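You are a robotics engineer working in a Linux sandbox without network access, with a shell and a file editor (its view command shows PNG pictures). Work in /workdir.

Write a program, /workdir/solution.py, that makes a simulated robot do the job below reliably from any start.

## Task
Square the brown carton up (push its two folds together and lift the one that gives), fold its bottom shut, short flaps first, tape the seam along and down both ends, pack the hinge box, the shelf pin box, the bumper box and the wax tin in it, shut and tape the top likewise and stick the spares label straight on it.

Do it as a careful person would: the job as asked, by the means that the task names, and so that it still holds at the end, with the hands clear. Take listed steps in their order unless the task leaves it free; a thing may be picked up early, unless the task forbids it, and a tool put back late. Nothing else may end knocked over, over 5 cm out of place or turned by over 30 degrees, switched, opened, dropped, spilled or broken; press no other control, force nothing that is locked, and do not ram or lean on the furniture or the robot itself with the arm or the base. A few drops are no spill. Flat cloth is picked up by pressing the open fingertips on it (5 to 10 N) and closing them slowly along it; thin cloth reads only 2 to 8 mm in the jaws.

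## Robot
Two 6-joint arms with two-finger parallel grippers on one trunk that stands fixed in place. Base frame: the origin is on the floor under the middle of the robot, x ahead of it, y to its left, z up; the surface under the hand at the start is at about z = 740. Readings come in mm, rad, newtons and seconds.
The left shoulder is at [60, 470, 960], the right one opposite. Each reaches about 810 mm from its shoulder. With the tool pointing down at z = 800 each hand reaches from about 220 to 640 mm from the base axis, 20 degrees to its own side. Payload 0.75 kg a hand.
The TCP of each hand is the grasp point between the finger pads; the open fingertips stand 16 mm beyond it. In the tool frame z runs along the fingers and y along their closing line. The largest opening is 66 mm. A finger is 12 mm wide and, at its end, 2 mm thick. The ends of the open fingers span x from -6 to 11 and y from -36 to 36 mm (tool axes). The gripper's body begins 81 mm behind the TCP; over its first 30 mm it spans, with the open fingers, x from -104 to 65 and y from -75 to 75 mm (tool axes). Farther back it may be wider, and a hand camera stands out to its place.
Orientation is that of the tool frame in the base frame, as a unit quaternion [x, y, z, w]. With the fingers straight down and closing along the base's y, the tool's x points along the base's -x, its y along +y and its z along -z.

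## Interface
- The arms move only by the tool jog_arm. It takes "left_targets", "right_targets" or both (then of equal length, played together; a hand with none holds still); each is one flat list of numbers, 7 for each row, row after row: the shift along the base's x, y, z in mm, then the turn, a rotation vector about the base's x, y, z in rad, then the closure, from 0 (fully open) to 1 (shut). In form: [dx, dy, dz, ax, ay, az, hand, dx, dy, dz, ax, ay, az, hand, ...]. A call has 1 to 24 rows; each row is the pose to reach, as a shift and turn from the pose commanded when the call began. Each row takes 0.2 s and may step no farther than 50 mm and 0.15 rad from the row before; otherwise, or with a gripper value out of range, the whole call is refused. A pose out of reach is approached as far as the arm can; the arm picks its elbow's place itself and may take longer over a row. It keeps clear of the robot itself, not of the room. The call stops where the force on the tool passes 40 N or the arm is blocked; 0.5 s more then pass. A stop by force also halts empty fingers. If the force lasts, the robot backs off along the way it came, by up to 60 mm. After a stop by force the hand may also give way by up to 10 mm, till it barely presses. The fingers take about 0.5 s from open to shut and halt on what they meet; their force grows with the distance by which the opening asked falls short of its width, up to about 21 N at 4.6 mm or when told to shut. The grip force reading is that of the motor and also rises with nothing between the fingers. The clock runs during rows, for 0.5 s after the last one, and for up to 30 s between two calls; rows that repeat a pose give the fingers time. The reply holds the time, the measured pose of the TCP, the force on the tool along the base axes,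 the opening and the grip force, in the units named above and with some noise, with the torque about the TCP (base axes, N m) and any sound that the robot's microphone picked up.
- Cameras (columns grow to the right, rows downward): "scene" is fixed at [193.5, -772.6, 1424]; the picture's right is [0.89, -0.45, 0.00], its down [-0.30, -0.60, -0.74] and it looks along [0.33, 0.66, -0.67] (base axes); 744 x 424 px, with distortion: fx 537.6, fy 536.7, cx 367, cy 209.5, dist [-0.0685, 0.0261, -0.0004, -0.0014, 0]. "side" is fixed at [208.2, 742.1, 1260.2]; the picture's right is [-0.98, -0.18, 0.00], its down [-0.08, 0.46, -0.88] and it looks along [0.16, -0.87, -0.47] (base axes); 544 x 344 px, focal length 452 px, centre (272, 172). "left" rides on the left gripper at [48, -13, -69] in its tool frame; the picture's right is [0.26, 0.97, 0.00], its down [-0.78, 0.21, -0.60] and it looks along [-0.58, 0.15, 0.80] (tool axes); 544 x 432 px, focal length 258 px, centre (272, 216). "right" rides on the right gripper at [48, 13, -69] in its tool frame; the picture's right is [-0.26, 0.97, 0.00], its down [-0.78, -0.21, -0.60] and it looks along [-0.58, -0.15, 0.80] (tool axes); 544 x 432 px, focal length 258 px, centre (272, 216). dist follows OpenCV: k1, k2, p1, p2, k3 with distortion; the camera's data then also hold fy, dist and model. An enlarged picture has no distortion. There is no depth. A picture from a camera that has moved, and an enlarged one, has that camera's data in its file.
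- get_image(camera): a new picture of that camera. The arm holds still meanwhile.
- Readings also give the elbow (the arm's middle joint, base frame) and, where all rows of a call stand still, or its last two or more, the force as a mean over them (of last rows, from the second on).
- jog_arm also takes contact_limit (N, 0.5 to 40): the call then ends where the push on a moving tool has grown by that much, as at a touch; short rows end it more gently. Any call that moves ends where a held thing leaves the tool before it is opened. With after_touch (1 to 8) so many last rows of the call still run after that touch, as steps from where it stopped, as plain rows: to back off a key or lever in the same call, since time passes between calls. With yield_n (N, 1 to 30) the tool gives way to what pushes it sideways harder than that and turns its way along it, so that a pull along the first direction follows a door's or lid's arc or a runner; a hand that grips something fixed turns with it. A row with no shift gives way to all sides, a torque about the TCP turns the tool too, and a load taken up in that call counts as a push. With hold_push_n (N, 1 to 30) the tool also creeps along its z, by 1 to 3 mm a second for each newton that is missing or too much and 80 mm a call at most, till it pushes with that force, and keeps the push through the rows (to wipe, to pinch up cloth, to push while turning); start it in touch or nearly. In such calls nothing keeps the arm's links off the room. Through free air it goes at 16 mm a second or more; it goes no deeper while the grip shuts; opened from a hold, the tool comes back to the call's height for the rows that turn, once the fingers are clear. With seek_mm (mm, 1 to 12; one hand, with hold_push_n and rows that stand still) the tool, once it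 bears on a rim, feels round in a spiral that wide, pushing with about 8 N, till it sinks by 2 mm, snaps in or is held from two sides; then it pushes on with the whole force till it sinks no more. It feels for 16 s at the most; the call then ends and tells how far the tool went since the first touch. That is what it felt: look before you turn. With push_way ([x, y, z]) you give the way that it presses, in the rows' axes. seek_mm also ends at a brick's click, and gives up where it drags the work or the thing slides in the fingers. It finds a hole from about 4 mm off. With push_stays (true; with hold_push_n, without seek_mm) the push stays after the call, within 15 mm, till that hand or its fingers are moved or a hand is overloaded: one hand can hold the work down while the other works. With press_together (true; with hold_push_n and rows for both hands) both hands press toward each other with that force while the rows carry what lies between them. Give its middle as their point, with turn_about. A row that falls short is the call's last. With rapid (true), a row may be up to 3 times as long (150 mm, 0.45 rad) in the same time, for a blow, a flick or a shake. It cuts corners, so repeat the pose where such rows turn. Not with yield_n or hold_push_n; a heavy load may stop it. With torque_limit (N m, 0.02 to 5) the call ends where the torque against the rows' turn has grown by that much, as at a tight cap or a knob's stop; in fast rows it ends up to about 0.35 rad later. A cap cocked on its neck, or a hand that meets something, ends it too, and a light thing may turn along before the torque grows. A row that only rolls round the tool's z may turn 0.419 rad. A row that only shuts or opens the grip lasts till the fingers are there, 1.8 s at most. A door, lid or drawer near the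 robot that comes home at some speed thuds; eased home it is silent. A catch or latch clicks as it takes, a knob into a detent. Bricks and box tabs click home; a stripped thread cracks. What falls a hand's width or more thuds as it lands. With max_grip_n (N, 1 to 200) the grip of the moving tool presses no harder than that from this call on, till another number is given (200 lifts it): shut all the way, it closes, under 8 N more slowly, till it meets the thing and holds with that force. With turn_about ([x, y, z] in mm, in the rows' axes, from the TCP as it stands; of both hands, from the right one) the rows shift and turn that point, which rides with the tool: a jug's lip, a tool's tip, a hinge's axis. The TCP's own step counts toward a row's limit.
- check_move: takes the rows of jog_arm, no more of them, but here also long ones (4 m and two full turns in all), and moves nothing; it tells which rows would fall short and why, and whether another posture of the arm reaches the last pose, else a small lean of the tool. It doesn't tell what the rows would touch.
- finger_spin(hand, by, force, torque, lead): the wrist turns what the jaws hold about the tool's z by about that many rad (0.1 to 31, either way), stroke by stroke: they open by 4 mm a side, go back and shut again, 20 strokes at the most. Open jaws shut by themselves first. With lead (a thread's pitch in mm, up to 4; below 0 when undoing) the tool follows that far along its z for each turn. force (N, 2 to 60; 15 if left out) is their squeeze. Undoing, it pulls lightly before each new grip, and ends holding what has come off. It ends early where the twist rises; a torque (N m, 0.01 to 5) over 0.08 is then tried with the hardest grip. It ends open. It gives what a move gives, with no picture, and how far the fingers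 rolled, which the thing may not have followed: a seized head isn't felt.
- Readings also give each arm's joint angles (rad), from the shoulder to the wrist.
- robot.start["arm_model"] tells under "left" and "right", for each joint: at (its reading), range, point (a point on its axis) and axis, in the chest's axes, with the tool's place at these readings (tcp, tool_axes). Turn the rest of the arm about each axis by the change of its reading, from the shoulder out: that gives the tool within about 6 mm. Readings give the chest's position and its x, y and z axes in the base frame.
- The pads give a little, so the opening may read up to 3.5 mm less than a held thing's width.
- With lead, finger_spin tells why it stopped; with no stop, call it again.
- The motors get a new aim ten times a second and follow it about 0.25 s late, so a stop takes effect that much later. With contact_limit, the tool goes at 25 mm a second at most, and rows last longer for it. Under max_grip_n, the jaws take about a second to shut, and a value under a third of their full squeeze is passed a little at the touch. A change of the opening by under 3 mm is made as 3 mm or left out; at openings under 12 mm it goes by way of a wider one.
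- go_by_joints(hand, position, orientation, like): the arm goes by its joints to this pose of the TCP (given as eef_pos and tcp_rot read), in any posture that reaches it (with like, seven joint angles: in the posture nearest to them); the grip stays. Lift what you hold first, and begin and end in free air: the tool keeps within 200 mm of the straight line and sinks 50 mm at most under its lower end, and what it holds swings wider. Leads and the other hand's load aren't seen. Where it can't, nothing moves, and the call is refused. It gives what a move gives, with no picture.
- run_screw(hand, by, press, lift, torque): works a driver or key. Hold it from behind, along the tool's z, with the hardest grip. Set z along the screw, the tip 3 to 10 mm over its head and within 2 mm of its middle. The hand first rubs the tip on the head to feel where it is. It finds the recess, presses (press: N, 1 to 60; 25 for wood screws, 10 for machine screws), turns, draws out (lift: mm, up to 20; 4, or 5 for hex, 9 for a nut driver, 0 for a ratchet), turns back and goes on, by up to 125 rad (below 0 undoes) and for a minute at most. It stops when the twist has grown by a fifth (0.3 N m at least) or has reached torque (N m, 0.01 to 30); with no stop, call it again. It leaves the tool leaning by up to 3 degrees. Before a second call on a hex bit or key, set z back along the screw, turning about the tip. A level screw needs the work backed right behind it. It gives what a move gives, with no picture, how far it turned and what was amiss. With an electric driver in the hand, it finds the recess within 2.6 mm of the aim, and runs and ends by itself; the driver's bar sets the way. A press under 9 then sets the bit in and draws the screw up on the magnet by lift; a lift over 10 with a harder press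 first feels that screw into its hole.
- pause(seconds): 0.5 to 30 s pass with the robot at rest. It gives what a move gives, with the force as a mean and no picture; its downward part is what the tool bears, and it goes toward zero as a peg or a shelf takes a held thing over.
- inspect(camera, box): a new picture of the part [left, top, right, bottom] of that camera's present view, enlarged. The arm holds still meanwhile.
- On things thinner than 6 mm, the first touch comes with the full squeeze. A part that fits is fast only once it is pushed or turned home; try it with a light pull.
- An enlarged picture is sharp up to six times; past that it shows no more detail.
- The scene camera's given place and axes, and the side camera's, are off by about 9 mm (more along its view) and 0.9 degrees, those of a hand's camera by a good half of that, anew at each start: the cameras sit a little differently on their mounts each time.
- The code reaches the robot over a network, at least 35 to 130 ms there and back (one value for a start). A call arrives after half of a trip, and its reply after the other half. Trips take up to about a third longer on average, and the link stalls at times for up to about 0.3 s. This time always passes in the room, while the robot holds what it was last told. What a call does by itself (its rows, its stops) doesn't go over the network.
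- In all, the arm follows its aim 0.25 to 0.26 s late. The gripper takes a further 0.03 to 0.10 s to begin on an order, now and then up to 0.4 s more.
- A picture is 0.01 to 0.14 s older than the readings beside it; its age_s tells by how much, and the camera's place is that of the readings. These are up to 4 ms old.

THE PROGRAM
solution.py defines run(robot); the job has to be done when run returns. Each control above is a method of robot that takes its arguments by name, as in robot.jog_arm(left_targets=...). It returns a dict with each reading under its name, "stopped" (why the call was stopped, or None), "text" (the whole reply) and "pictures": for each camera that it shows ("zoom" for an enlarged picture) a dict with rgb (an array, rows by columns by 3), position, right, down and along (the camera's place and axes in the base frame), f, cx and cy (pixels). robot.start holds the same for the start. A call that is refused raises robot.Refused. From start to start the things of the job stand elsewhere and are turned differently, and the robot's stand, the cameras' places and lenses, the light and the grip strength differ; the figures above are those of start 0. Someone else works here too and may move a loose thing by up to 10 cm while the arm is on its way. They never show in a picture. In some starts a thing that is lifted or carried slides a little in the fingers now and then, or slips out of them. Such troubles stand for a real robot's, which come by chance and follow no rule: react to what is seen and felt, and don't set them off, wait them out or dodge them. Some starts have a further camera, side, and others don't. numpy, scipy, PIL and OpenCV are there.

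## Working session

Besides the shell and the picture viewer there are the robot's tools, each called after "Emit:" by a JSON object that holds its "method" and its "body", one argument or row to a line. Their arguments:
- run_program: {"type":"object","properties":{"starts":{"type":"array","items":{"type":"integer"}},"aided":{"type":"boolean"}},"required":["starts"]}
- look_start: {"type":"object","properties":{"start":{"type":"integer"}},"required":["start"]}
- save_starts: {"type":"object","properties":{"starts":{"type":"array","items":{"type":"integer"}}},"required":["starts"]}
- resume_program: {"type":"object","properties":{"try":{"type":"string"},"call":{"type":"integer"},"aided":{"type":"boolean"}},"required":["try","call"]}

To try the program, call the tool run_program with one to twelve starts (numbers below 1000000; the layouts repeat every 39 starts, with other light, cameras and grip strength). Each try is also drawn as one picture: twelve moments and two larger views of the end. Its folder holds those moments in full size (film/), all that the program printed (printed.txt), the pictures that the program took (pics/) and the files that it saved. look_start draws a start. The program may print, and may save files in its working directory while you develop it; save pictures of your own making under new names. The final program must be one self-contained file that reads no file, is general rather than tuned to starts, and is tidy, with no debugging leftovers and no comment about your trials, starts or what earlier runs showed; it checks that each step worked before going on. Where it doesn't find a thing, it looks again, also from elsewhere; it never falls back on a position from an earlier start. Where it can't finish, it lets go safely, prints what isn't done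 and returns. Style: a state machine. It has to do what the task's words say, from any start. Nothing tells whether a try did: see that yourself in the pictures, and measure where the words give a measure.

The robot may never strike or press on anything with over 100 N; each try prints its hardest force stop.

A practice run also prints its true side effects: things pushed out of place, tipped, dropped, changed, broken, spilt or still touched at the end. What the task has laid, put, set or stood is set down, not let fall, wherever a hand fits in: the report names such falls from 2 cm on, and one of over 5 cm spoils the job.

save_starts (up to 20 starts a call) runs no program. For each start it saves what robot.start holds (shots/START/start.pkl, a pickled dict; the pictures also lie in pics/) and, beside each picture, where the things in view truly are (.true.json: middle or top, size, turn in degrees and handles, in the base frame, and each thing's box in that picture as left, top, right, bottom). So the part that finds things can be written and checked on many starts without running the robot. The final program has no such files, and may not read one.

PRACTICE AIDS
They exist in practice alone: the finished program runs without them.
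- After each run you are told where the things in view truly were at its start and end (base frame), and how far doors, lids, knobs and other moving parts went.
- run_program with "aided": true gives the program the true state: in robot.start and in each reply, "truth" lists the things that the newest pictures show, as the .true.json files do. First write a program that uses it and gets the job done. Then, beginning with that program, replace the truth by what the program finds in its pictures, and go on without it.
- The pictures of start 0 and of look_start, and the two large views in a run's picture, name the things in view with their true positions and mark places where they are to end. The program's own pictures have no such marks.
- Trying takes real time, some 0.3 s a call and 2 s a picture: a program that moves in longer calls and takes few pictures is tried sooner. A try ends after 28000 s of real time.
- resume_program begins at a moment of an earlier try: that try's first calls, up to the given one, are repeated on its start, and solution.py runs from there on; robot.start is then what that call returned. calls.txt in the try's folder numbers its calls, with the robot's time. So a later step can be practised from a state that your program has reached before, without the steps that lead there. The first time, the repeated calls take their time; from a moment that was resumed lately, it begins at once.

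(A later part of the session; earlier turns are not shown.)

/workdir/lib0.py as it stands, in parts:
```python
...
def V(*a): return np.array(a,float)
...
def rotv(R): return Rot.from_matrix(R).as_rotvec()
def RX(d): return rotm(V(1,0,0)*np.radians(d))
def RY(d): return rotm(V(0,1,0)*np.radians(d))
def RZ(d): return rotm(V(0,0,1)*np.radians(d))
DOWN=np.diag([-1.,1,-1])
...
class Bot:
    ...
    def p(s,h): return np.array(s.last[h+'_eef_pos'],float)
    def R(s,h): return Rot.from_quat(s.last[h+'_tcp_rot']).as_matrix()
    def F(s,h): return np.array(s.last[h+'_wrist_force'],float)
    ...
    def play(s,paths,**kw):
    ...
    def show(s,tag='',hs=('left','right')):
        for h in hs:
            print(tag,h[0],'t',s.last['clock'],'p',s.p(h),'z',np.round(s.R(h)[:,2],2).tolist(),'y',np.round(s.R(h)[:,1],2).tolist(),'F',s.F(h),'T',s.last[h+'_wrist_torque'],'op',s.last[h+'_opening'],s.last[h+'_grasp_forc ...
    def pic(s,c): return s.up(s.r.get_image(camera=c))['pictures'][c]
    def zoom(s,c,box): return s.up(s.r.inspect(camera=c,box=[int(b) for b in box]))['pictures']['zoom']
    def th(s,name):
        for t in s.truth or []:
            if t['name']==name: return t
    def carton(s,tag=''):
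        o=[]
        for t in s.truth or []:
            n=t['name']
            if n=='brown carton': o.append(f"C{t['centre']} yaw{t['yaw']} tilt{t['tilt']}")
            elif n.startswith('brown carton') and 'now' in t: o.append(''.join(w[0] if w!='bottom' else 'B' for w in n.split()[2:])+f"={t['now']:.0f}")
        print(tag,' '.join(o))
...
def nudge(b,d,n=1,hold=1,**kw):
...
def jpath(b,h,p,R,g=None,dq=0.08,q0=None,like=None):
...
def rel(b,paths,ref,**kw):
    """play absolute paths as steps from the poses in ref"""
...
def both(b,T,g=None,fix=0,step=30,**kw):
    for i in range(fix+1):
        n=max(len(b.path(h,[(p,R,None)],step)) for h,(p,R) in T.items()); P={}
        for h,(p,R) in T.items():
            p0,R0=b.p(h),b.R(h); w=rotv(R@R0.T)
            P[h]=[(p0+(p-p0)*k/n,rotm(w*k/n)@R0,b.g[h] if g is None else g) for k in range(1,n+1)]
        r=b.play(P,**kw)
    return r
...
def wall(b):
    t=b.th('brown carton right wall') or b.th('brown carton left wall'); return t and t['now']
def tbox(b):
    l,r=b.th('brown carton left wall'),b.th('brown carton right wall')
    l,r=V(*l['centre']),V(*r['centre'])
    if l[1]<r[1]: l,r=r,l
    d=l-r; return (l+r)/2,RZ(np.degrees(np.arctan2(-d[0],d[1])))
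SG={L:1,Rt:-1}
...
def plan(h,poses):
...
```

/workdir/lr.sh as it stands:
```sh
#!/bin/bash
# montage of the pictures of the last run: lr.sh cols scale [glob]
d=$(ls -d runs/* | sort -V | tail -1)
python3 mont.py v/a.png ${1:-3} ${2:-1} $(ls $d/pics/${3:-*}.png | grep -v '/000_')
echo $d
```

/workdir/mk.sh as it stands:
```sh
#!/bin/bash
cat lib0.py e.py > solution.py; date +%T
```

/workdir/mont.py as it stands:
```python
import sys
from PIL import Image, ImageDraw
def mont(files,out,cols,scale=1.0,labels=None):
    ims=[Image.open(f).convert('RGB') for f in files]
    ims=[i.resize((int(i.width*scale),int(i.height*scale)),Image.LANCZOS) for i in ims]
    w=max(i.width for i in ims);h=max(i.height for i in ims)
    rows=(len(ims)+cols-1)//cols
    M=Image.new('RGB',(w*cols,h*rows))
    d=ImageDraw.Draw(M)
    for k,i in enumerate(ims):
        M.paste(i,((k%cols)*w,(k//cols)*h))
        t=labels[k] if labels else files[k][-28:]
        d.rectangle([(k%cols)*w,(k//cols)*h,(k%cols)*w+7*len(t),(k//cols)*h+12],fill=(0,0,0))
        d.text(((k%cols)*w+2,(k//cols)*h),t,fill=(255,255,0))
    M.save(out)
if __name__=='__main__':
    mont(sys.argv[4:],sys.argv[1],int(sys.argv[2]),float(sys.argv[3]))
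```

Emit:
{"method": "resume_program", "body": {
  "try": "028_start0",
  "call": 36,
  "aided": true
}}

```text
start 0: the program ran to its end; ended at 69 s after 20 calls; force stops 0; side effects: spares is still touched; spares right bottom is still touched; picture: runs/031_start0/film.png
truly, at the start (base frame, mm): brown carton middle [460.0, -98.0, 742.0], turned -90.0 degrees; hinge box middle [367.0, 90.0, 760.0], turned -70.0 degrees; brown carton inside top [415.0, -98.0, 828.0], turned -90.0 degrees; shelf pin box middle [328.0, 222.0, 755.0], turned 138.0 degrees; bumper box middle [453.0, 215.0, 752.0], turned 140.0 degrees; wax tin middle [465.0, 92.0, 757.0], turned -99.0 degrees; spares label middle [605.0, 142.0, 815.0], turned -90.0 degrees; brown carton back bottom flap middle [366.0, -268.0, 752.0], turned to 0.0 degrees (shut 90.0, open 0.0); brown carton front bottom flap middle [366.0, -98.0, 742.0], turned to 0.0 degrees (shut 90.0, open 0.0); brown carton back wall middle [460.0, -268.0, 752.0], turned to 178.0 degrees (shut 90.0, open 0.0); brown carton left bottom flap middle [370.0, -63.0, 749.0], turned to 0.0 degrees (shut 90.0, open 0.0); brown carton right bottom flap middle [370.0, -303.0, 745.0], turned to -0.0 degrees (shut 90.0, open 0.0); brown carton left wall middle [460.0, -63.0, 749.0], turned to 2.0 degrees (shut 90.0, open 0.0); brown carton right wall middle [460.0, -303.0, 745.0], turned to 2.0 degrees (shut 90.0, open 0.0); brown carton back top flap middle [554.0, -268.0, 752.0], turned to 0.0 degrees (shut 90.0, open 0.0); brown carton front top flap middle [554.0, -98.0, 742.0], turned to 0.0 degrees (shut 90.0, open 0.0)
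truly, at the end (base frame, mm): brown carton middle [452.0, -74.0, 799.0], turned -90.0 degrees; hinge box middle [356.0, 86.0, 760.0], turned -80.0 degrees; shelf pin box middle [328.0, 222.0, 755.0], turned 138.0 degrees; bumper box middle [453.0, 215.0, 752.0], turned 140.0 degrees; wax tin middle [465.0, 92.0, 757.0], turned -99.0 degrees; spares label middle [605.0, 142.0, 815.0], turned -90.0 degrees; brown carton left bottom flap middle [364.0, -28.0, 921.0], turned to -0.7 degrees (shut 90.0, open 0.0); brown carton left wall middle [454.0, -28.0, 919.0], turned to 73.1 degrees (shut 90.0, open 0.0); brown carton right bottom flap middle [363.0, -242.0, 803.0], turned to -0.1 degrees (shut 90.0, open 0.0); brown carton back bottom flap middle [360.0, -196.0, 922.0], turned to 1.6 degrees (shut 90.0, open 0.0); brown carton right wall middle [452.0, -242.0, 802.0], turned to 73.1 degrees (shut 90.0, open 0.0); brown carton back wall middle [454.0, -196.0, 922.0], turned to 106.9 degrees (shut 90.0, open 0.0); brown carton front bottom flap middle [359.0, -74.0, 801.0], turned to 0.3 degrees (shut 90.0, open 0.0); brown carton left top flap middle [544.0, -28.0, 918.0], turned to -0.1 degrees (shut 90.0, open 0.0); brown carton right top flap middle [542.0, -242.0, 801.0], turned to 0.5 degrees (shut 90.0, open 0.0); brown carton back top flap middle [548.0, -196.0, 921.0], turned to 0.1 degrees (shut 90.0, open 0.0)
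truly, parts that move: brown carton back bottom flap turns from 90 (shut) to 0 (open) degrees: 0 at the start, 0 to 6.8 on the way, 1.6 at the end; brown carton front bottom flap turns from 90 (shut) to 0 (open) degrees: 0 at the start, 0 to 0.5 on the way, 0.3 at the end; brown carton back wall turns from 90 (shut) to 0 (open) degrees: 178 at the start, 50.9 to 178 on the way, 106.9 at the end; brown carton left bottom flap turns from 90 (shut) to 0 (open) degrees: 0 at the start, -0.8 to 1.7 on the way, -0.7 at the end; brown carton right bottom flap turns from 90 (shut) to 0 (open) degrees: -0 at the start, -0.1 to 1.8 on the way, -0.1 at the end; brown carton left wall turns from 90 (shut) to 0 (open) degrees: 2 at the start, 2 to 129.1 on the way, 73.1 at the end; brown carton right wall turns from 90 (shut) to 0 (open) degrees: 2 at the start, 2 to 129.1 on the way, 73.1 at the end; brown carton back top flap turns from 90 (shut) to 0 (open) degrees: 0 at the start, 0 to 0.1 on the way, 0.1 at the end
[ 0.8,  0.9,  1.4, -0.8, -0.5, -0.2],
       [ 0.8,  0.8,  1.4, -1.1, -0.4,  0.1],
       [ 0.8,  0.6,  1.5, -1.7, -0.6,  1.1],
       [ 0.6,  0.6,  1.5, -1.8, -1. ,  1.7],
       [ 0.6,  0.8,  1.4, -1.8, -1.2,  1.9]])), 'right': (0.30978354204948944, array([[-0.2,  0.6,  2.2, -1.5, -1.1, -0.4],
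       [-0.1,  0.4,  2.2, -1.6, -1.1, -0.2],
       [-0. ,  0.2,  2.1, -1.9, -1.1,  0.6],
       [ 0.1,  0.4,  1.9, -2. , -1.4,  1.3],
       [ 0.1,  0.5,  1.8, -2. , -1.5,  1.6]]))}
None
None
 l t 50.5 p [462.1  -5.5 928.6] z [0.33, -0.86, -0.38] y [0.73, -0.03, 0.68] F [ 3.9 -3.8 -2.8] T [-0.01, 0.08, 0.11] op 65.9 0.1 q [0.73, 0.56, 0.0, 1.64, -1.18, -0.47, 0.11]
 r t 50.5 p [ 460.  -421.7  947.9] z [0.36, 0.86, -0.36] y [-0.71, 0.01, -0.7] F [1.6 1.  1.4] T [0.01, 0.06, -0.15] op 65.9 0.0 q [-0.36, 0.27, 0.0, 2.09, -1.81, -1.28, -0.02]
 L [466.5 -55.7 831.3] [-5.4  4.9  2.1] R [ 459.1 -373.9  829. ] [-2.8  0.2  3.2] w 87.3 ([465.0, -210.0, 742.0], -90.0, 0)
clamp L [477.7 -66.7 827. ] [-4.8 14.8  2.7] R [ 466.2 -364.3  829.3] [  0.9 -10.9   1.3] w 98.7 ([465.0, -221.0, 747.0], -95.0, 3)
[ 466.  -212.   833.5]
-40 L [437.8 -84.4 869.7] [ 4.4 -5.4 -5.6] R [ 448.1 -330.9  874.5] [ 4.1 -1.6 -4.9] w 129.1 ([473.0, -210.0, 812.0], -98.0, 35)
[ 476.5 -205.5  898. ]
-15 L [416.7 -56.  918.8] [ 5.2 -5.6 -4.8] R [ 424.1 -299.9  916.2] [-1.3 -0.3 -5.6] w 127.2 ([467.0, -164.0, 829.0], -96.0, 46)
[ 469. -178.  914.]
25 L [385.3 -13.7 925.9] [ 4.8 -4.2 -2.2] R [ 401.5 -259.8  929.7] [-4.1 -3.1  5.2] w 124.5 ([441.0, -114.0, 832.0], -93.0, 50)
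[ 440.  -137.5  915.5]
45 L [383.  -12.1 909. ] [-5.9  5.8  1.7] R [ 397.  -256.4  899.7] [-5.6 -1.1  1.2] w 119.1 ([451.0, -107.0, 829.0], -87.0, 47)
[ 452.  -134.5  911.5]
dn L [385.6 -11.2 907.1] [-4.6  7.   6.5] R [ 395.6 -256.4  896.3] [-5.6 -4.5 10.1] w 118.6 ([452.0, -108.0, 829.0], -88.0, 47)
dn L [388.3  -9.  904.7] [-7.6 13.2 12.1] R [ 395.1 -257.5  894.4] [-8.6 -8.1 20.3] w 117.3 ([453.0, -107.0, 828.0], -89.0, 46)
dn L [391.9  -6.6 899.7] [-6.9 16.1 14.4] R [ 396.  -259.4  886.6] [-10.7 -11.1  24.5] w 115.1 ([456.0, -108.0, 827.0], -88.0, 45)
dn L [393.7  -6.2 898.5] [-11.2  22.3  21. ] R [ 395.9 -260.3  885.3] [-14.3 -13.7  35.7] w 114.7 ([457.0, -109.0, 827.0], -89.0, 45)
rel L [392.5  51.6 893.2] [ 6.4 -3.5 -3.4] R [ 396.1 -318.8  885.6] [ 1.1  0.1 -0.2] w 73.1 ([452.0, -74.0, 799.0], -90.0, 28)
 C[452.0, -74.0, 799.0] yaw-90.0 tilt28 lBf=-1 lw=73 rBf=-0 bBf=2 rw=73 bw=107 fBf=0 ltf=-0 rtf=0 btf=0
[ 453.5 -135.   860.5]
```

```bash
cd /workdir && ls runs/031_start0/film; sed -n 37,46p runs/031_start0/calls.txt; python3 mont.py v/a.png 2 1 runs/031_start0/film/0[89]* runs/031_start0/film/10*  $(ls runs/031_start0/pics/*scene.png | tail -1)
```

```text
00_39s.png
01_46s.png
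02_46s.png
03_52s.png
04_59s.png
05_59s.png
06_63s.png
07_63s.png
08_69s.png
09_69s.png
10_69s.png
11_69s.png
37 42.1 s jog_arm
38 43.0 s jog_arm
39 45.7 s go_by_joints
40 46.7 s jog_arm
41 50.5 s go_by_joints
42 52.0 s jog_arm
43 52.8 s jog_arm
44 54.5 s jog_arm
45 56.8 s jog_arm
46 59.0 s jog_arm
```

View /workdir/v/a.png

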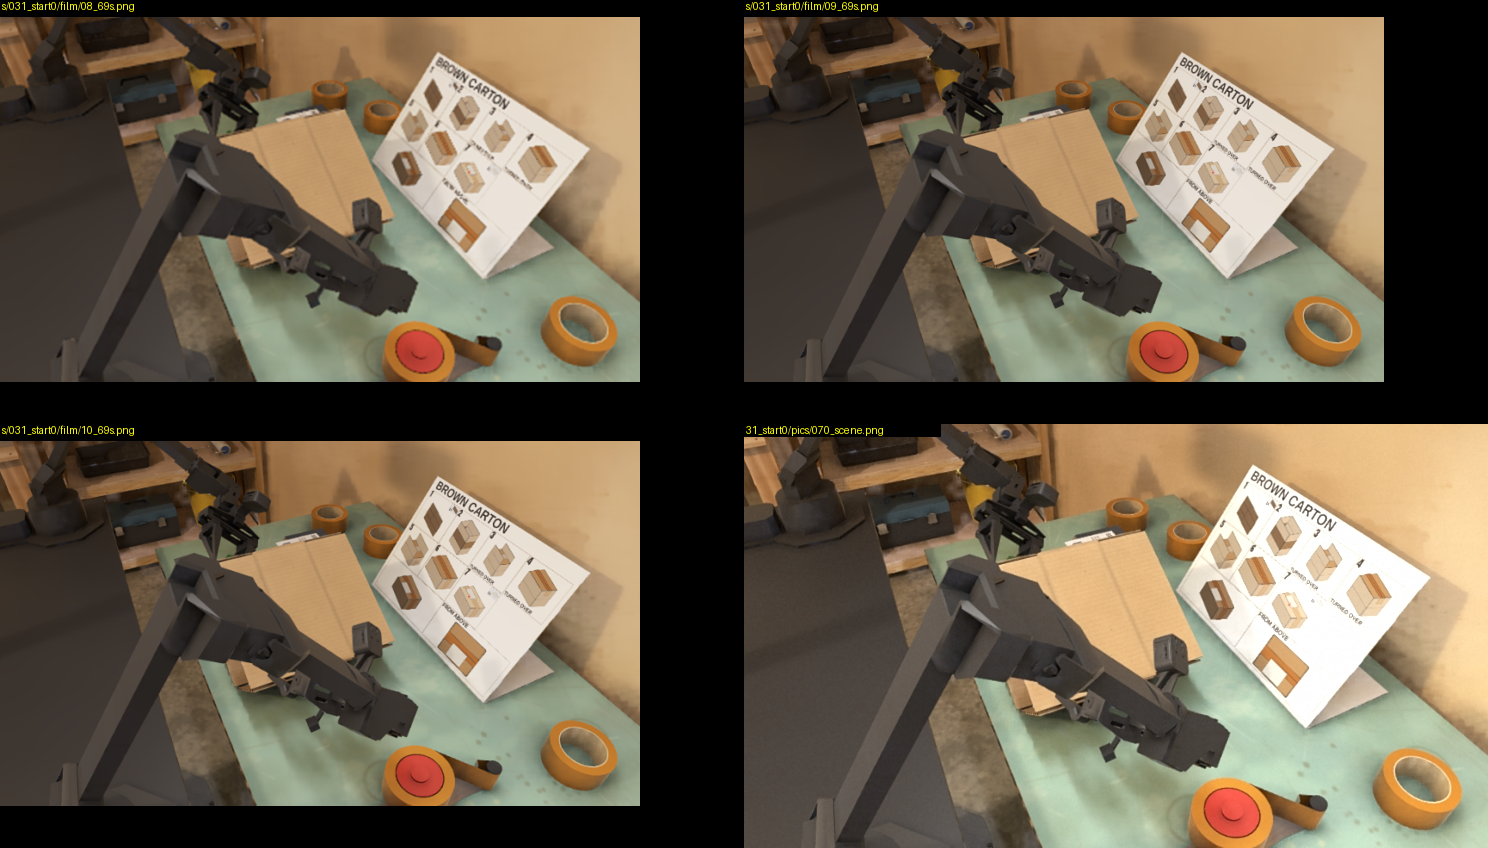

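```bash
cd /workdir && cat > e.py <<'EOF'
def run(robot):
    b=Bot(robot,{L:0,Rt:0})
    def pr(t):
        print(t,[ (b.p(h)+b.R(h)@V(-6,0,16)).round(1).tolist() for h in SG],[b.F(h)[1] for h in SG],[b.th('brown carton %s wall'%h)['centre'] for h in SG],wall(b),b.th('brown carton')['yaw'])
    pr('s')
    for i in range(7): nudge(b,{L:(V(0,-5,0),V(0,0,0))},1,1); pr('L')
    b.zoom('side',[130,60,400,240])
    for i in range(8): nudge(b,{Rt:(V(0,5,0),V(0,0,0))},1,1); pr('R')
    b.zoom('side',[130,60,400,240]); b.pic('scene')
EOF
./mk.sh
```

```text
06:48:22
```

Emit:
{"method": "resume_program", "body": {
  "try": "031_start0",
  "call": 43,
  "aided": true
}}

```text
start 0: the program ran to its end; ended at 68 s after 18 calls; force stops 0; side effects: spares right is still touched; spares left is still touched; spares left bottom is still touched; picture: runs/032_start0/film.png
truly, at the start (base frame, mm): brown carton middle [460.0, -98.0, 742.0], turned -90.0 degrees; hinge box middle [367.0, 90.0, 760.0], turned -70.0 degrees; brown carton inside top [415.0, -98.0, 828.0], turned -90.0 degrees; shelf pin box middle [328.0, 222.0, 755.0], turned 138.0 degrees; bumper box middle [453.0, 215.0, 752.0], turned 140.0 degrees; wax tin middle [465.0, 92.0, 757.0], turned -99.0 degrees; spares label middle [605.0, 142.0, 815.0], turned -90.0 degrees; brown carton back bottom flap middle [366.0, -268.0, 752.0], turned to 0.0 degrees (shut 90.0, open 0.0); brown carton front bottom flap middle [366.0, -98.0, 742.0], turned to 0.0 degrees (shut 90.0, open 0.0); brown carton back wall middle [460.0, -268.0, 752.0], turned to 178.0 degrees (shut 90.0, open 0.0); brown carton left bottom flap middle [370.0, -63.0, 749.0], turned to 0.0 degrees (shut 90.0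, open 0.0); brown carton right bottom flap middle [370.0, -303.0, 745.0], turned to -0.0 degrees (shut 90.0, open 0.0); brown carton left wall middle [460.0, -63.0, 749.0], turned to 2.0 degrees (shut 90.0, open 0.0); brown carton right wall middle [460.0, -303.0, 745.0], turned to 2.0 degrees (shut 90.0, open 0.0); brown carton back top flap middle [554.0, -268.0, 752.0], turned to 0.0 degrees (shut 90.0, open 0.0); brown carton front top flap middle [554.0, -98.0, 742.0], turned to 0.0 degrees (shut 90.0, open 0.0)
truly, at the end (base frame, mm): brown carton middle [481.0, -222.0, 788.0], turned -102.0 degrees; hinge box middle [356.0, 86.0, 760.0], turned -80.0 degrees; shelf pin box middle [328.0, 222.0, 755.0], turned 138.0 degrees; bumper box middle [453.0, 215.0, 752.0], turned 140.0 degrees; wax tin middle [465.0, 92.0, 757.0], turned -99.0 degrees; spares label middle [605.0, 142.0, 815.0], turned -90.0 degrees; brown carton right wall middle [462.0, -312.0, 826.0], turned to 127.2 degrees (shut 90.0, open 0.0); brown carton right bottom flap middle [374.0, -293.0, 826.0], turned to 0.0 degrees (shut 90.0, open 0.0); brown carton right top flap middle [550.0, -331.0, 826.0], turned to 0.0 degrees (shut 90.0, open 0.0); brown carton left wall middle [509.0, -92.0, 918.0], turned to 127.2 degrees (shut 90.0, open 0.0); brown carton left bottom flap middle [420.0, -75.0, 919.0], turned to 2.1 degrees (shut 90.0, open 0.0); brown carton front bottom flap middle [389.0, -202.0, 788.0], turned to 0.1 degrees (shut 90.0, open 0.0); brown carton front top flap middle [573.0, -242.0, 789.0], turned to 1.1 degrees (shut 90.0, open 0.0); brown carton left top flap middle [597.0, -111.0, 918.0], turned to -0.1 degrees (shut 90.0, open 0.0); brown carton back wall middle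 [489.0, -182.0, 956.0], turned to 52.8 degrees (shut 90.0, open 0.0); brown carton back bottom flap middle [398.0, -162.0, 956.0], turned to 0.1 degrees (shut 90.0, open 0.0)
truly, parts that move: brown carton back bottom flap turns from 90 (shut) to 0 (open) degrees: 0 at the start, 0 to 0.1 on the way, 0.1 at the end; brown carton front bottom flap turns from 90 (shut) to 0 (open) degrees: 0 at the start, 0 to 0.1 on the way, 0.1 at the end; brown carton back wall turns from 90 (shut) to 0 (open) degrees: 178 at the start, 52.8 to 178 on the way, 52.8 at the end; brown carton left bottom flap turns from 90 (shut) to 0 (open) degrees: 0 at the start, -0.1 to 2.1 on the way, 2.1 at the end; brown carton right bottom flap turns from 90 (shut) to 0 (open) degrees: -0 at the start, -0 to -0 on the way, 0 at the end; brown carton left wall turns from 90 (shut) to 0 (open) degrees: 2 at the start, 2 to 127.2 on the way, 127.2 at the end; brown carton right wall turns from 90 (shut) to 0 (open) degrees: 2 at the start, 2 to 127.2 on the way, 127.2 at the end; brown carton back top flap turns from 90 (shut) to 0 (open) degrees: 0 at the start, 0 to 0.1 on the way, 0.1 at the end
s [[468.0, -72.6, 829.3], [461.4, -356.9, 827.1]] [np.float64(4.9), np.float64(-1.2)] [[466.0, -92.0, 829.0], [463.0, -336.0, 829.0]] 87.3 -90.0
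L [[469.1, -78.4, 831.0], [461.5, -356.9, 827.0]] [np.float64(5.5), np.float64(-1.1)] [[466.0, -92.0, 829.0], [463.0, -336.0, 829.0]] 87.3 -90.0
L [[469.8, -81.8, 829.8], [461.6, -356.9, 827.0]] [np.float64(6.0), np.float64(0.3)] [[466.0, -92.0, 829.0], [463.0, -336.0, 829.0]] 87.3 -90.0
L [[471.1, -85.8, 829.0], [461.9, -356.9, 827.1]] [np.float64(6.9), np.float64(-1.2)] [[465.0, -96.0, 828.0], [464.0, -340.0, 828.0]] 84.6 -90.0
L [[474.8, -87.8, 828.1], [462.2, -357.2, 827.0]] [np.float64(8.8), np.float64(-1.1)] [[464.0, -97.0, 829.0], [469.0, -341.0, 828.0]] 85.8 -89.0
L [[478.6, -89.8, 827.5], [462.9, -358.6, 827.1]] [np.float64(8.9), np.float64(-2.4)] [[465.0, -100.0, 829.0], [467.0, -343.0, 828.0]] 87.0 -90.0
L [[482.3, -92.6, 827.5], [463.5, -360.0, 827.3]] [np.float64(11.0), np.float64(-2.6)] [[466.0, -101.0, 829.0], [462.0, -345.0, 829.0]] 89.0 -91.0
L [[485.9, -94.8, 825.9], [463.7, -360.7, 827.0]] [np.float64(10.7), np.float64(-3.3)] [[469.0, -103.0, 829.0], [456.0, -346.0, 829.0]] 91.4 -93.0
R [[485.2, -95.8, 825.9], [466.9, -361.4, 827.1]] [np.float64(11.0), np.float64(-4.8)] [[469.0, -104.0, 829.0], [456.0, -347.0, 829.0]] 91.5 -93.0
R [[485.4, -95.7, 825.6], [469.0, -361.4, 827.1]] [np.float64(12.0), np.float64(-6.8)] [[469.0, -103.0, 829.0], [456.0, -347.0, 829.0]] 91.8 -93.0
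R [[487.1, -94.3, 825.0], [470.6, -359.0, 827.1]] [np.float64(10.5), np.float64(-8.0)] [[472.0, -102.0, 828.0], [454.0, -345.0, 829.0]] 93.6 -94.0
R [[490.1, -91.6, 824.4], [470.7, -355.7, 826.6]] [np.float64(10.7), np.float64(-8.9)] [[481.0, -99.0, 828.0], [454.0, -341.0, 828.0]] 96.1 -96.0
R [[482.0, -98.0, 824.0], [466.7, -338.6, 826.1]] [np.float64(6.5), np.float64(-2.4)] [[504.0, -96.0, 891.0], [457.0, -326.0, 827.0]] 119.0 -101.0
R [[479.4, -100.0, 824.4], [466.2, -333.1, 826.0]] [np.float64(7.5), np.float64(-3.8)] [[506.0, -95.0, 904.0], [459.0, -321.0, 826.0]] 122.9 -102.0
R [[479.3, -100.1, 824.4], [465.4, -327.1, 824.8]] [np.float64(6.7), np.float64(-3.9)] [[508.0, -93.0, 913.0], [461.0, -315.0, 826.0]] 125.5 -102.0
R [[479.3, -100.3, 824.5], [465.4, -323.6, 824.6]] [np.float64(7.1), np.float64(-4.0)] [[509.0, -92.0, 918.0], [462.0, -312.0, 826.0]] 127.2 -102.0
```

```bash
cd /workdir && ./lr.sh 3 1.2 '*zoom'
```

```text
runs/032_start0
```

View /workdir/v/a.png

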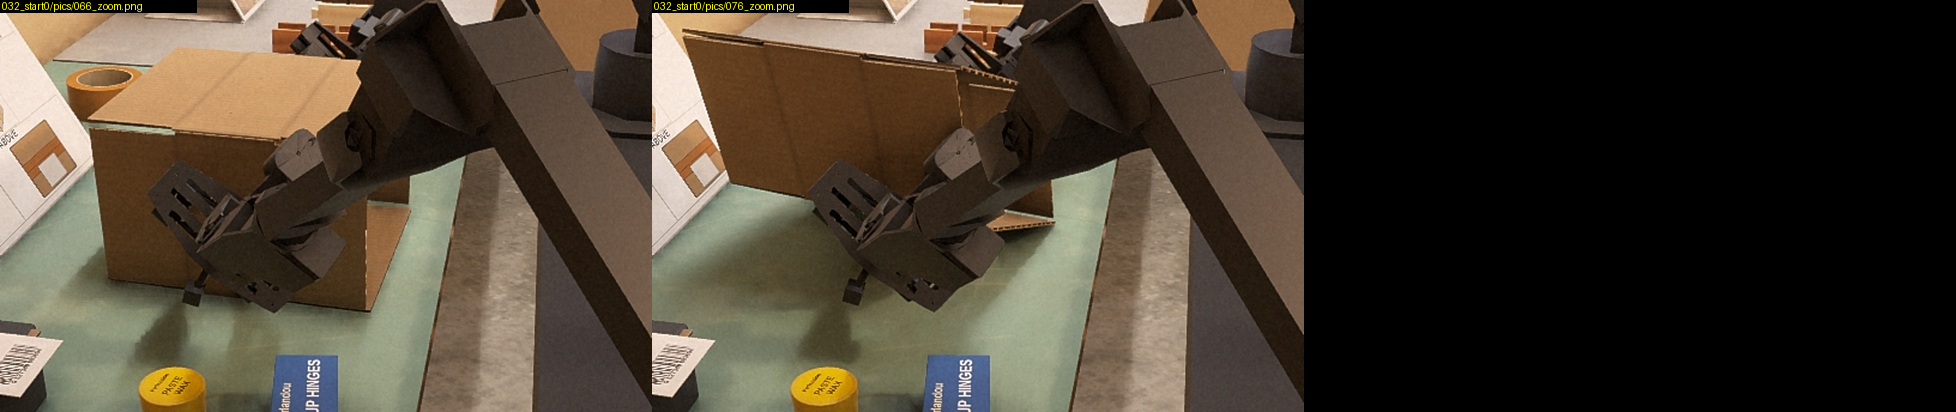

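```bash
cd /workdir && cat >> lib0.py <<'EOF'
def side(h,beta): return RX(-SG[h]*beta)@RZ(SG[h]*90)@DOWN
def cpose(h,c,Y,phi,out,beta=52):
    R=Y@RY(phi)@side(h,beta); return c+Y@V(0,SG[h]*(122+out),0)-R@V(7,0,16),R
def clamp(b,c,Y,phi,lagmax=16,pr=None):
    ey=Y[:,1]; T={h:cpose(h,c,Y,phi,0) for h in SG}
    gap=lambda:(b.p(L)-b.p(Rt))@ey
    lag=0
    for i in range(14):
        g0=gap(); d={}
        for h in SG:
            e=T[h][0]-b.p(h); e-=ey*(e@ey)
            d[h]=(0.7*e-SG[h]*ey*4,0.7*rotv(T[h][1]@b.R(h).T))
        nudge(b,d,1,0); s=8-(g0-gap()); lag=lag+s if s>3 else max(0,lag+s-2)
        if pr: pr('lag %.0f'%lag)
        if lag>lagmax: break
EOF
cat > e.py <<'EOF'
def run(robot):
    b=Bot(robot,{L:.2,Rt:.2})
    def pr(t):
        print(t,[ (b.p(h)+b.R(h)@V(7,0,16)).round(0).tolist() for h in SG],[float(b.F(h)[1]) for h in SG],[(b.th('brown carton %s wall'%h) or {}).get('centre') for h in SG],wall(b),[(b.th('brown carton %s bottom flap'%h) or {}).get('centre') for h in (L,)])
    c,Y=tbox(b); c=c+Y@V(-25,0,0); G=.6
    both(b,{h:(b.p(h)+V(0,SG[h]*10,120 if h==L else 0),b.R(h)) for h in SG},G)
    c2=V(400,-130,876+25)
    way=[(c,Y,-45),(c+V(-10,10,60),Y,-30),((c+c2)/2*V(1,1,0)+V(0,0,935),Y,-5),(c2+V(0,0,45),RZ(0),25),(c2+V(0,0,20),RZ(0),45)]
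    Q={h:plan(h,[cpose(h,*w,0) for w in way]) for h in SG}; print({h:(Q[h][0],Q[h][1][0]) for h in SG})
    b.play({h:jpath(b,h,cpose(h,c,Y,-45,60)[0]+V(0,0,60),cpose(h,c,Y,-45,40)[1],G) for h in SG}); b.show()
    both(b,{h:cpose(h,c,Y,-45,25) for h in SG},fix=1); pr('at')
    clamp(b,c,Y,-45,pr=pr)
    for a,e in zip(way,way[1:]):
        P={h:[cpose(h,a[0]+(e[0]-a[0])*k/8,e[1],a[2]+(e[2]-a[2])*k/8,0)+(G,) for k in range(1,9)] for h in SG}
        rel(b,P,{h:cpose(h,*a,0) for h in SG}); pr(e[2])
    for i in range(3): nudge(b,{h:(V(0,0,-10),V(0,0,0)) for h in SG},2,0); pr('dn')
    nudge(b,{h:(V(0,SG[h]*60,0),V(0,0,0)) for h in SG},5,0); pr('rel'); b.carton()
    b.pic('scene'); b.pic('side')
EOF
./mk.sh
```

```text
06:51:04
```

Emit:
{"method": "resume_program", "body": {
  "try": "028_start0",
  "call": 36,
  "aided": true
}}

```text
start 0: the program ran to its end; ended at 61 s after 20 calls; force stops 0; side effects: none; picture: runs/033_start0/film.png
truly, at the start (base frame, mm): brown carton middle [460.0, -98.0, 742.0], turned -90.0 degrees; hinge box middle [367.0, 90.0, 760.0], turned -70.0 degrees; brown carton inside top [415.0, -98.0, 828.0], turned -90.0 degrees; shelf pin box middle [328.0, 222.0, 755.0], turned 138.0 degrees; bumper box middle [453.0, 215.0, 752.0], turned 140.0 degrees; wax tin middle [465.0, 92.0, 757.0], turned -99.0 degrees; spares label middle [605.0, 142.0, 815.0], turned -90.0 degrees; brown carton back bottom flap middle [366.0, -268.0, 752.0], turned to 0.0 degrees (shut 90.0, open 0.0); brown carton front bottom flap middle [366.0, -98.0, 742.0], turned to 0.0 degrees (shut 90.0, open 0.0); brown carton back wall middle [460.0, -268.0, 752.0], turned to 178.0 degrees (shut 90.0, open 0.0); brown carton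 left bottom flap middle [370.0, -63.0, 749.0], turned to 0.0 degrees (shut 90.0, open 0.0); brown carton right bottom flap middle [370.0, -303.0, 745.0], turned to -0.0 degrees (shut 90.0, open 0.0); brown carton left wall middle [460.0, -63.0, 749.0], turned to 2.0 degrees (shut 90.0, open 0.0); brown carton right wall middle [460.0, -303.0, 745.0], turned to 2.0 degrees (shut 90.0, open 0.0); brown carton back top flap middle [554.0, -268.0, 752.0], turned to 0.0 degrees (shut 90.0, open 0.0); brown carton front top flap middle [554.0, -98.0, 742.0], turned to 0.0 degrees (shut 90.0, open 0.0)
truly, at the end (base frame, mm): brown carton middle [462.0, -222.0, 742.0], turned -93.0 degrees; hinge box middle [356.0, 86.0, 760.0], turned -80.0 degrees; shelf pin box middle [328.0, 222.0, 755.0], turned 138.0 degrees; bumper box middle [453.0, 215.0, 752.0], turned 140.0 degrees; wax tin middle [465.0, 92.0, 757.0], turned -99.0 degrees; spares label middle [605.0, 142.0, 815.0], turned -90.0 degrees; brown carton right wall middle [456.0, -347.0, 829.0], turned to 87.8 degrees (shut 90.0, open 0.0); brown carton right bottom flap middle [366.0, -343.0, 828.0], turned to 0.0 degrees (shut 90.0, open 0.0); brown carton left bottom flap middle [378.0, -99.0, 829.0], turned to -0.1 degrees (shut 90.0, open 0.0); brown carton left wall middle [468.0, -103.0, 829.0], turned to 87.8 degrees (shut 90.0, open 0.0); brown carton right top flap middle [546.0, -351.0, 828.0], turned to 0.0 degrees (shut 90.0, open 0.0); red tape gun middle [475.0, -528.0, 769.0], turned 10.0 degrees; brown carton left top flap middle [557.0, -108.0, 829.0], turned to -0.1 degrees (shut 90.0, open 0.0); brown carton back wall middle [462.0, -228.0, 915.0], turned to 92.2 degrees (shut 90.0, open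 0.0); brown carton back bottom flap middle [368.0, -224.0, 915.0], turned to 0.1 degrees (shut 90.0, open 0.0); brown carton front bottom flap middle [368.0, -218.0, 742.0], turned to 0.1 degrees (shut 90.0, open 0.0)
truly, parts that move: brown carton back bottom flap turns from 90 (shut) to 0 (open) degrees: 0 at the start, 0 to 0.1 on the way, 0.1 at the end; brown carton front bottom flap turns from 90 (shut) to 0 (open) degrees: 0 at the start, 0 to 0.1 on the way, 0.1 at the end; brown carton back wall turns from 90 (shut) to 0 (open) degrees: 178 at the start, 76.4 to 178 on the way, 92.2 at the end; brown carton left bottom flap turns from 90 (shut) to 0 (open) degrees: 0 at the start, -0.1 to 0 on the way, -0.1 at the end; brown carton right bottom flap turns from 90 (shut) to 0 (open) degrees: -0 at the start, -0 to -0 on the way, 0 at the end; brown carton left wall turns from 90 (shut) to 0 (open) degrees: 2 at the start, 2 to 103.6 on the way, 87.8 at the end; brown carton right wall turns from 90 (shut) to 0 (open) degrees: 2 at the start, 2 to 103.6 on the way, 87.8 at the end; brown carton back top flap turns from 90 (shut) to 0 (open) degrees: 0 at the start, 0 to 0.1 on the way, 0.1 at the end
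 F [ 4.1 -4.2 -3.8] T [0.11, -0.05, 0.03] op 25.8 0.0 q [0.82, 0.58, 0.0, 1.7, -0.73, -0.34, 2.83]
 r t 45.3 p [ 436.4 -412.9  903.1] z [0.46, 0.78, -0.42] y [0.69, -0.01, 0.72] F [ 1.  -0.4  1.2] T [0.04, 0.06, 0.05] op 26.0 0.1 q [-0.34, 0.26, 0.0, 2.29, 1.46, 1.11, -0.26]
at [[441.0, -68.0, 830.0], [435.0, -361.0, 826.0]] [5.7, -0.5] [[466.0, -92.0, 829.0], [463.0, -336.0, 829.0]] 87.3 [[376.0, -91.0, 829.0]]
lag 0 [[444.0, -71.0, 829.0], [435.0, -357.0, 826.0]] [5.3, -1.0] [[466.0, -92.0, 829.0], [463.0, -336.0, 829.0]] 87.3 [[376.0, -91.0, 829.0]]
lag 0 [[442.0, -76.0, 829.0], [437.0, -354.0, 827.0]] [5.6, -1.6] [[466.0, -92.0, 829.0], [463.0, -336.0, 829.0]] 87.3 [[376.0, -91.0, 829.0]]
lag 0 [[442.0, -80.0, 829.0], [438.0, -349.0, 828.0]] [3.9, -1.1] [[466.0, -92.0, 829.0], [463.0, -336.0, 829.0]] 87.1 [[376.0, -92.0, 829.0]]
lag 8 [[444.0, -81.0, 827.0], [442.0, -350.0, 829.0]] [6.5, -2.7] [[465.0, -94.0, 829.0], [464.0, -337.0, 828.0]] 86.3 [[375.0, -93.0, 829.0]]
lag 15 [[446.0, -82.0, 828.0], [442.0, -350.0, 830.0]] [10.7, -4.6] [[465.0, -94.0, 829.0], [465.0, -338.0, 828.0]] 86.6 [[375.0, -94.0, 829.0]]
lag 23 [[447.0, -81.0, 826.0], [441.0, -350.0, 830.0]] [11.0, -6.1] [[465.0, -93.0, 829.0], [466.0, -337.0, 829.0]] 87.0 [[375.0, -93.0, 829.0]]
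-30 [[440.0, -79.0, 839.0], [431.0, -344.0, 858.0]] [0.7, -5.4] [[467.0, -91.0, 829.0], [459.0, -335.0, 829.0]] 90.7 [[377.0, -88.0, 829.0]]
-5 [[440.0, -77.0, 838.0], [431.0, -339.0, 864.0]] [0.0, -5.7] [[468.0, -90.0, 828.0], [458.0, -333.0, 829.0]] 93.4 [[378.0, -86.0, 828.0]]
25 [[439.0, -75.0, 838.0], [430.0, -335.0, 865.0]] [0.2, -5.0] [[469.0, -89.0, 828.0], [457.0, -333.0, 828.0]] 97.2 [[380.0, -85.0, 828.0]]
45 [[438.0, -74.0, 836.0], [430.0, -333.0, 865.0]] [0.9, -3.8] [[469.0, -88.0, 828.0], [457.0, -331.0, 828.0]] 98.2 [[380.0, -83.0, 828.0]]
dn [[440.0, -73.0, 838.0], [429.0, -332.0, 855.0]] [3.0, -5.1] [[469.0, -87.0, 834.0], [457.0, -330.0, 828.0]] 100.8 [[380.0, -82.0, 834.0]]
dn [[440.0, -74.0, 833.0], [429.0, -332.0, 846.0]] [4.9, -4.2] [[470.0, -85.0, 839.0], [457.0, -328.0, 828.0]] 103.2 [[380.0, -81.0, 839.0]]
dn [[439.0, -73.0, 820.0], [429.0, -332.0, 835.0]] [6.9, -4.8] [[470.0, -83.0, 834.0], [457.0, -326.0, 827.0]] 103.6 [[380.0, -78.0, 834.0]]
rel [[422.0, -26.0, 814.0], [425.0, -380.0, 835.0]] [-5.9, 1.4] [[468.0, -103.0, 829.0], [456.0, -346.0, 829.0]] 88.2 [[378.0, -99.0, 829.0]]
 C[462.0, -222.0, 742.0] yaw-93.0 tilt0 rw=88 rBf=0 lBf=-0 lw=88 rtf=0 ltf=-0 bw=92 bBf=0 fBf=0
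```

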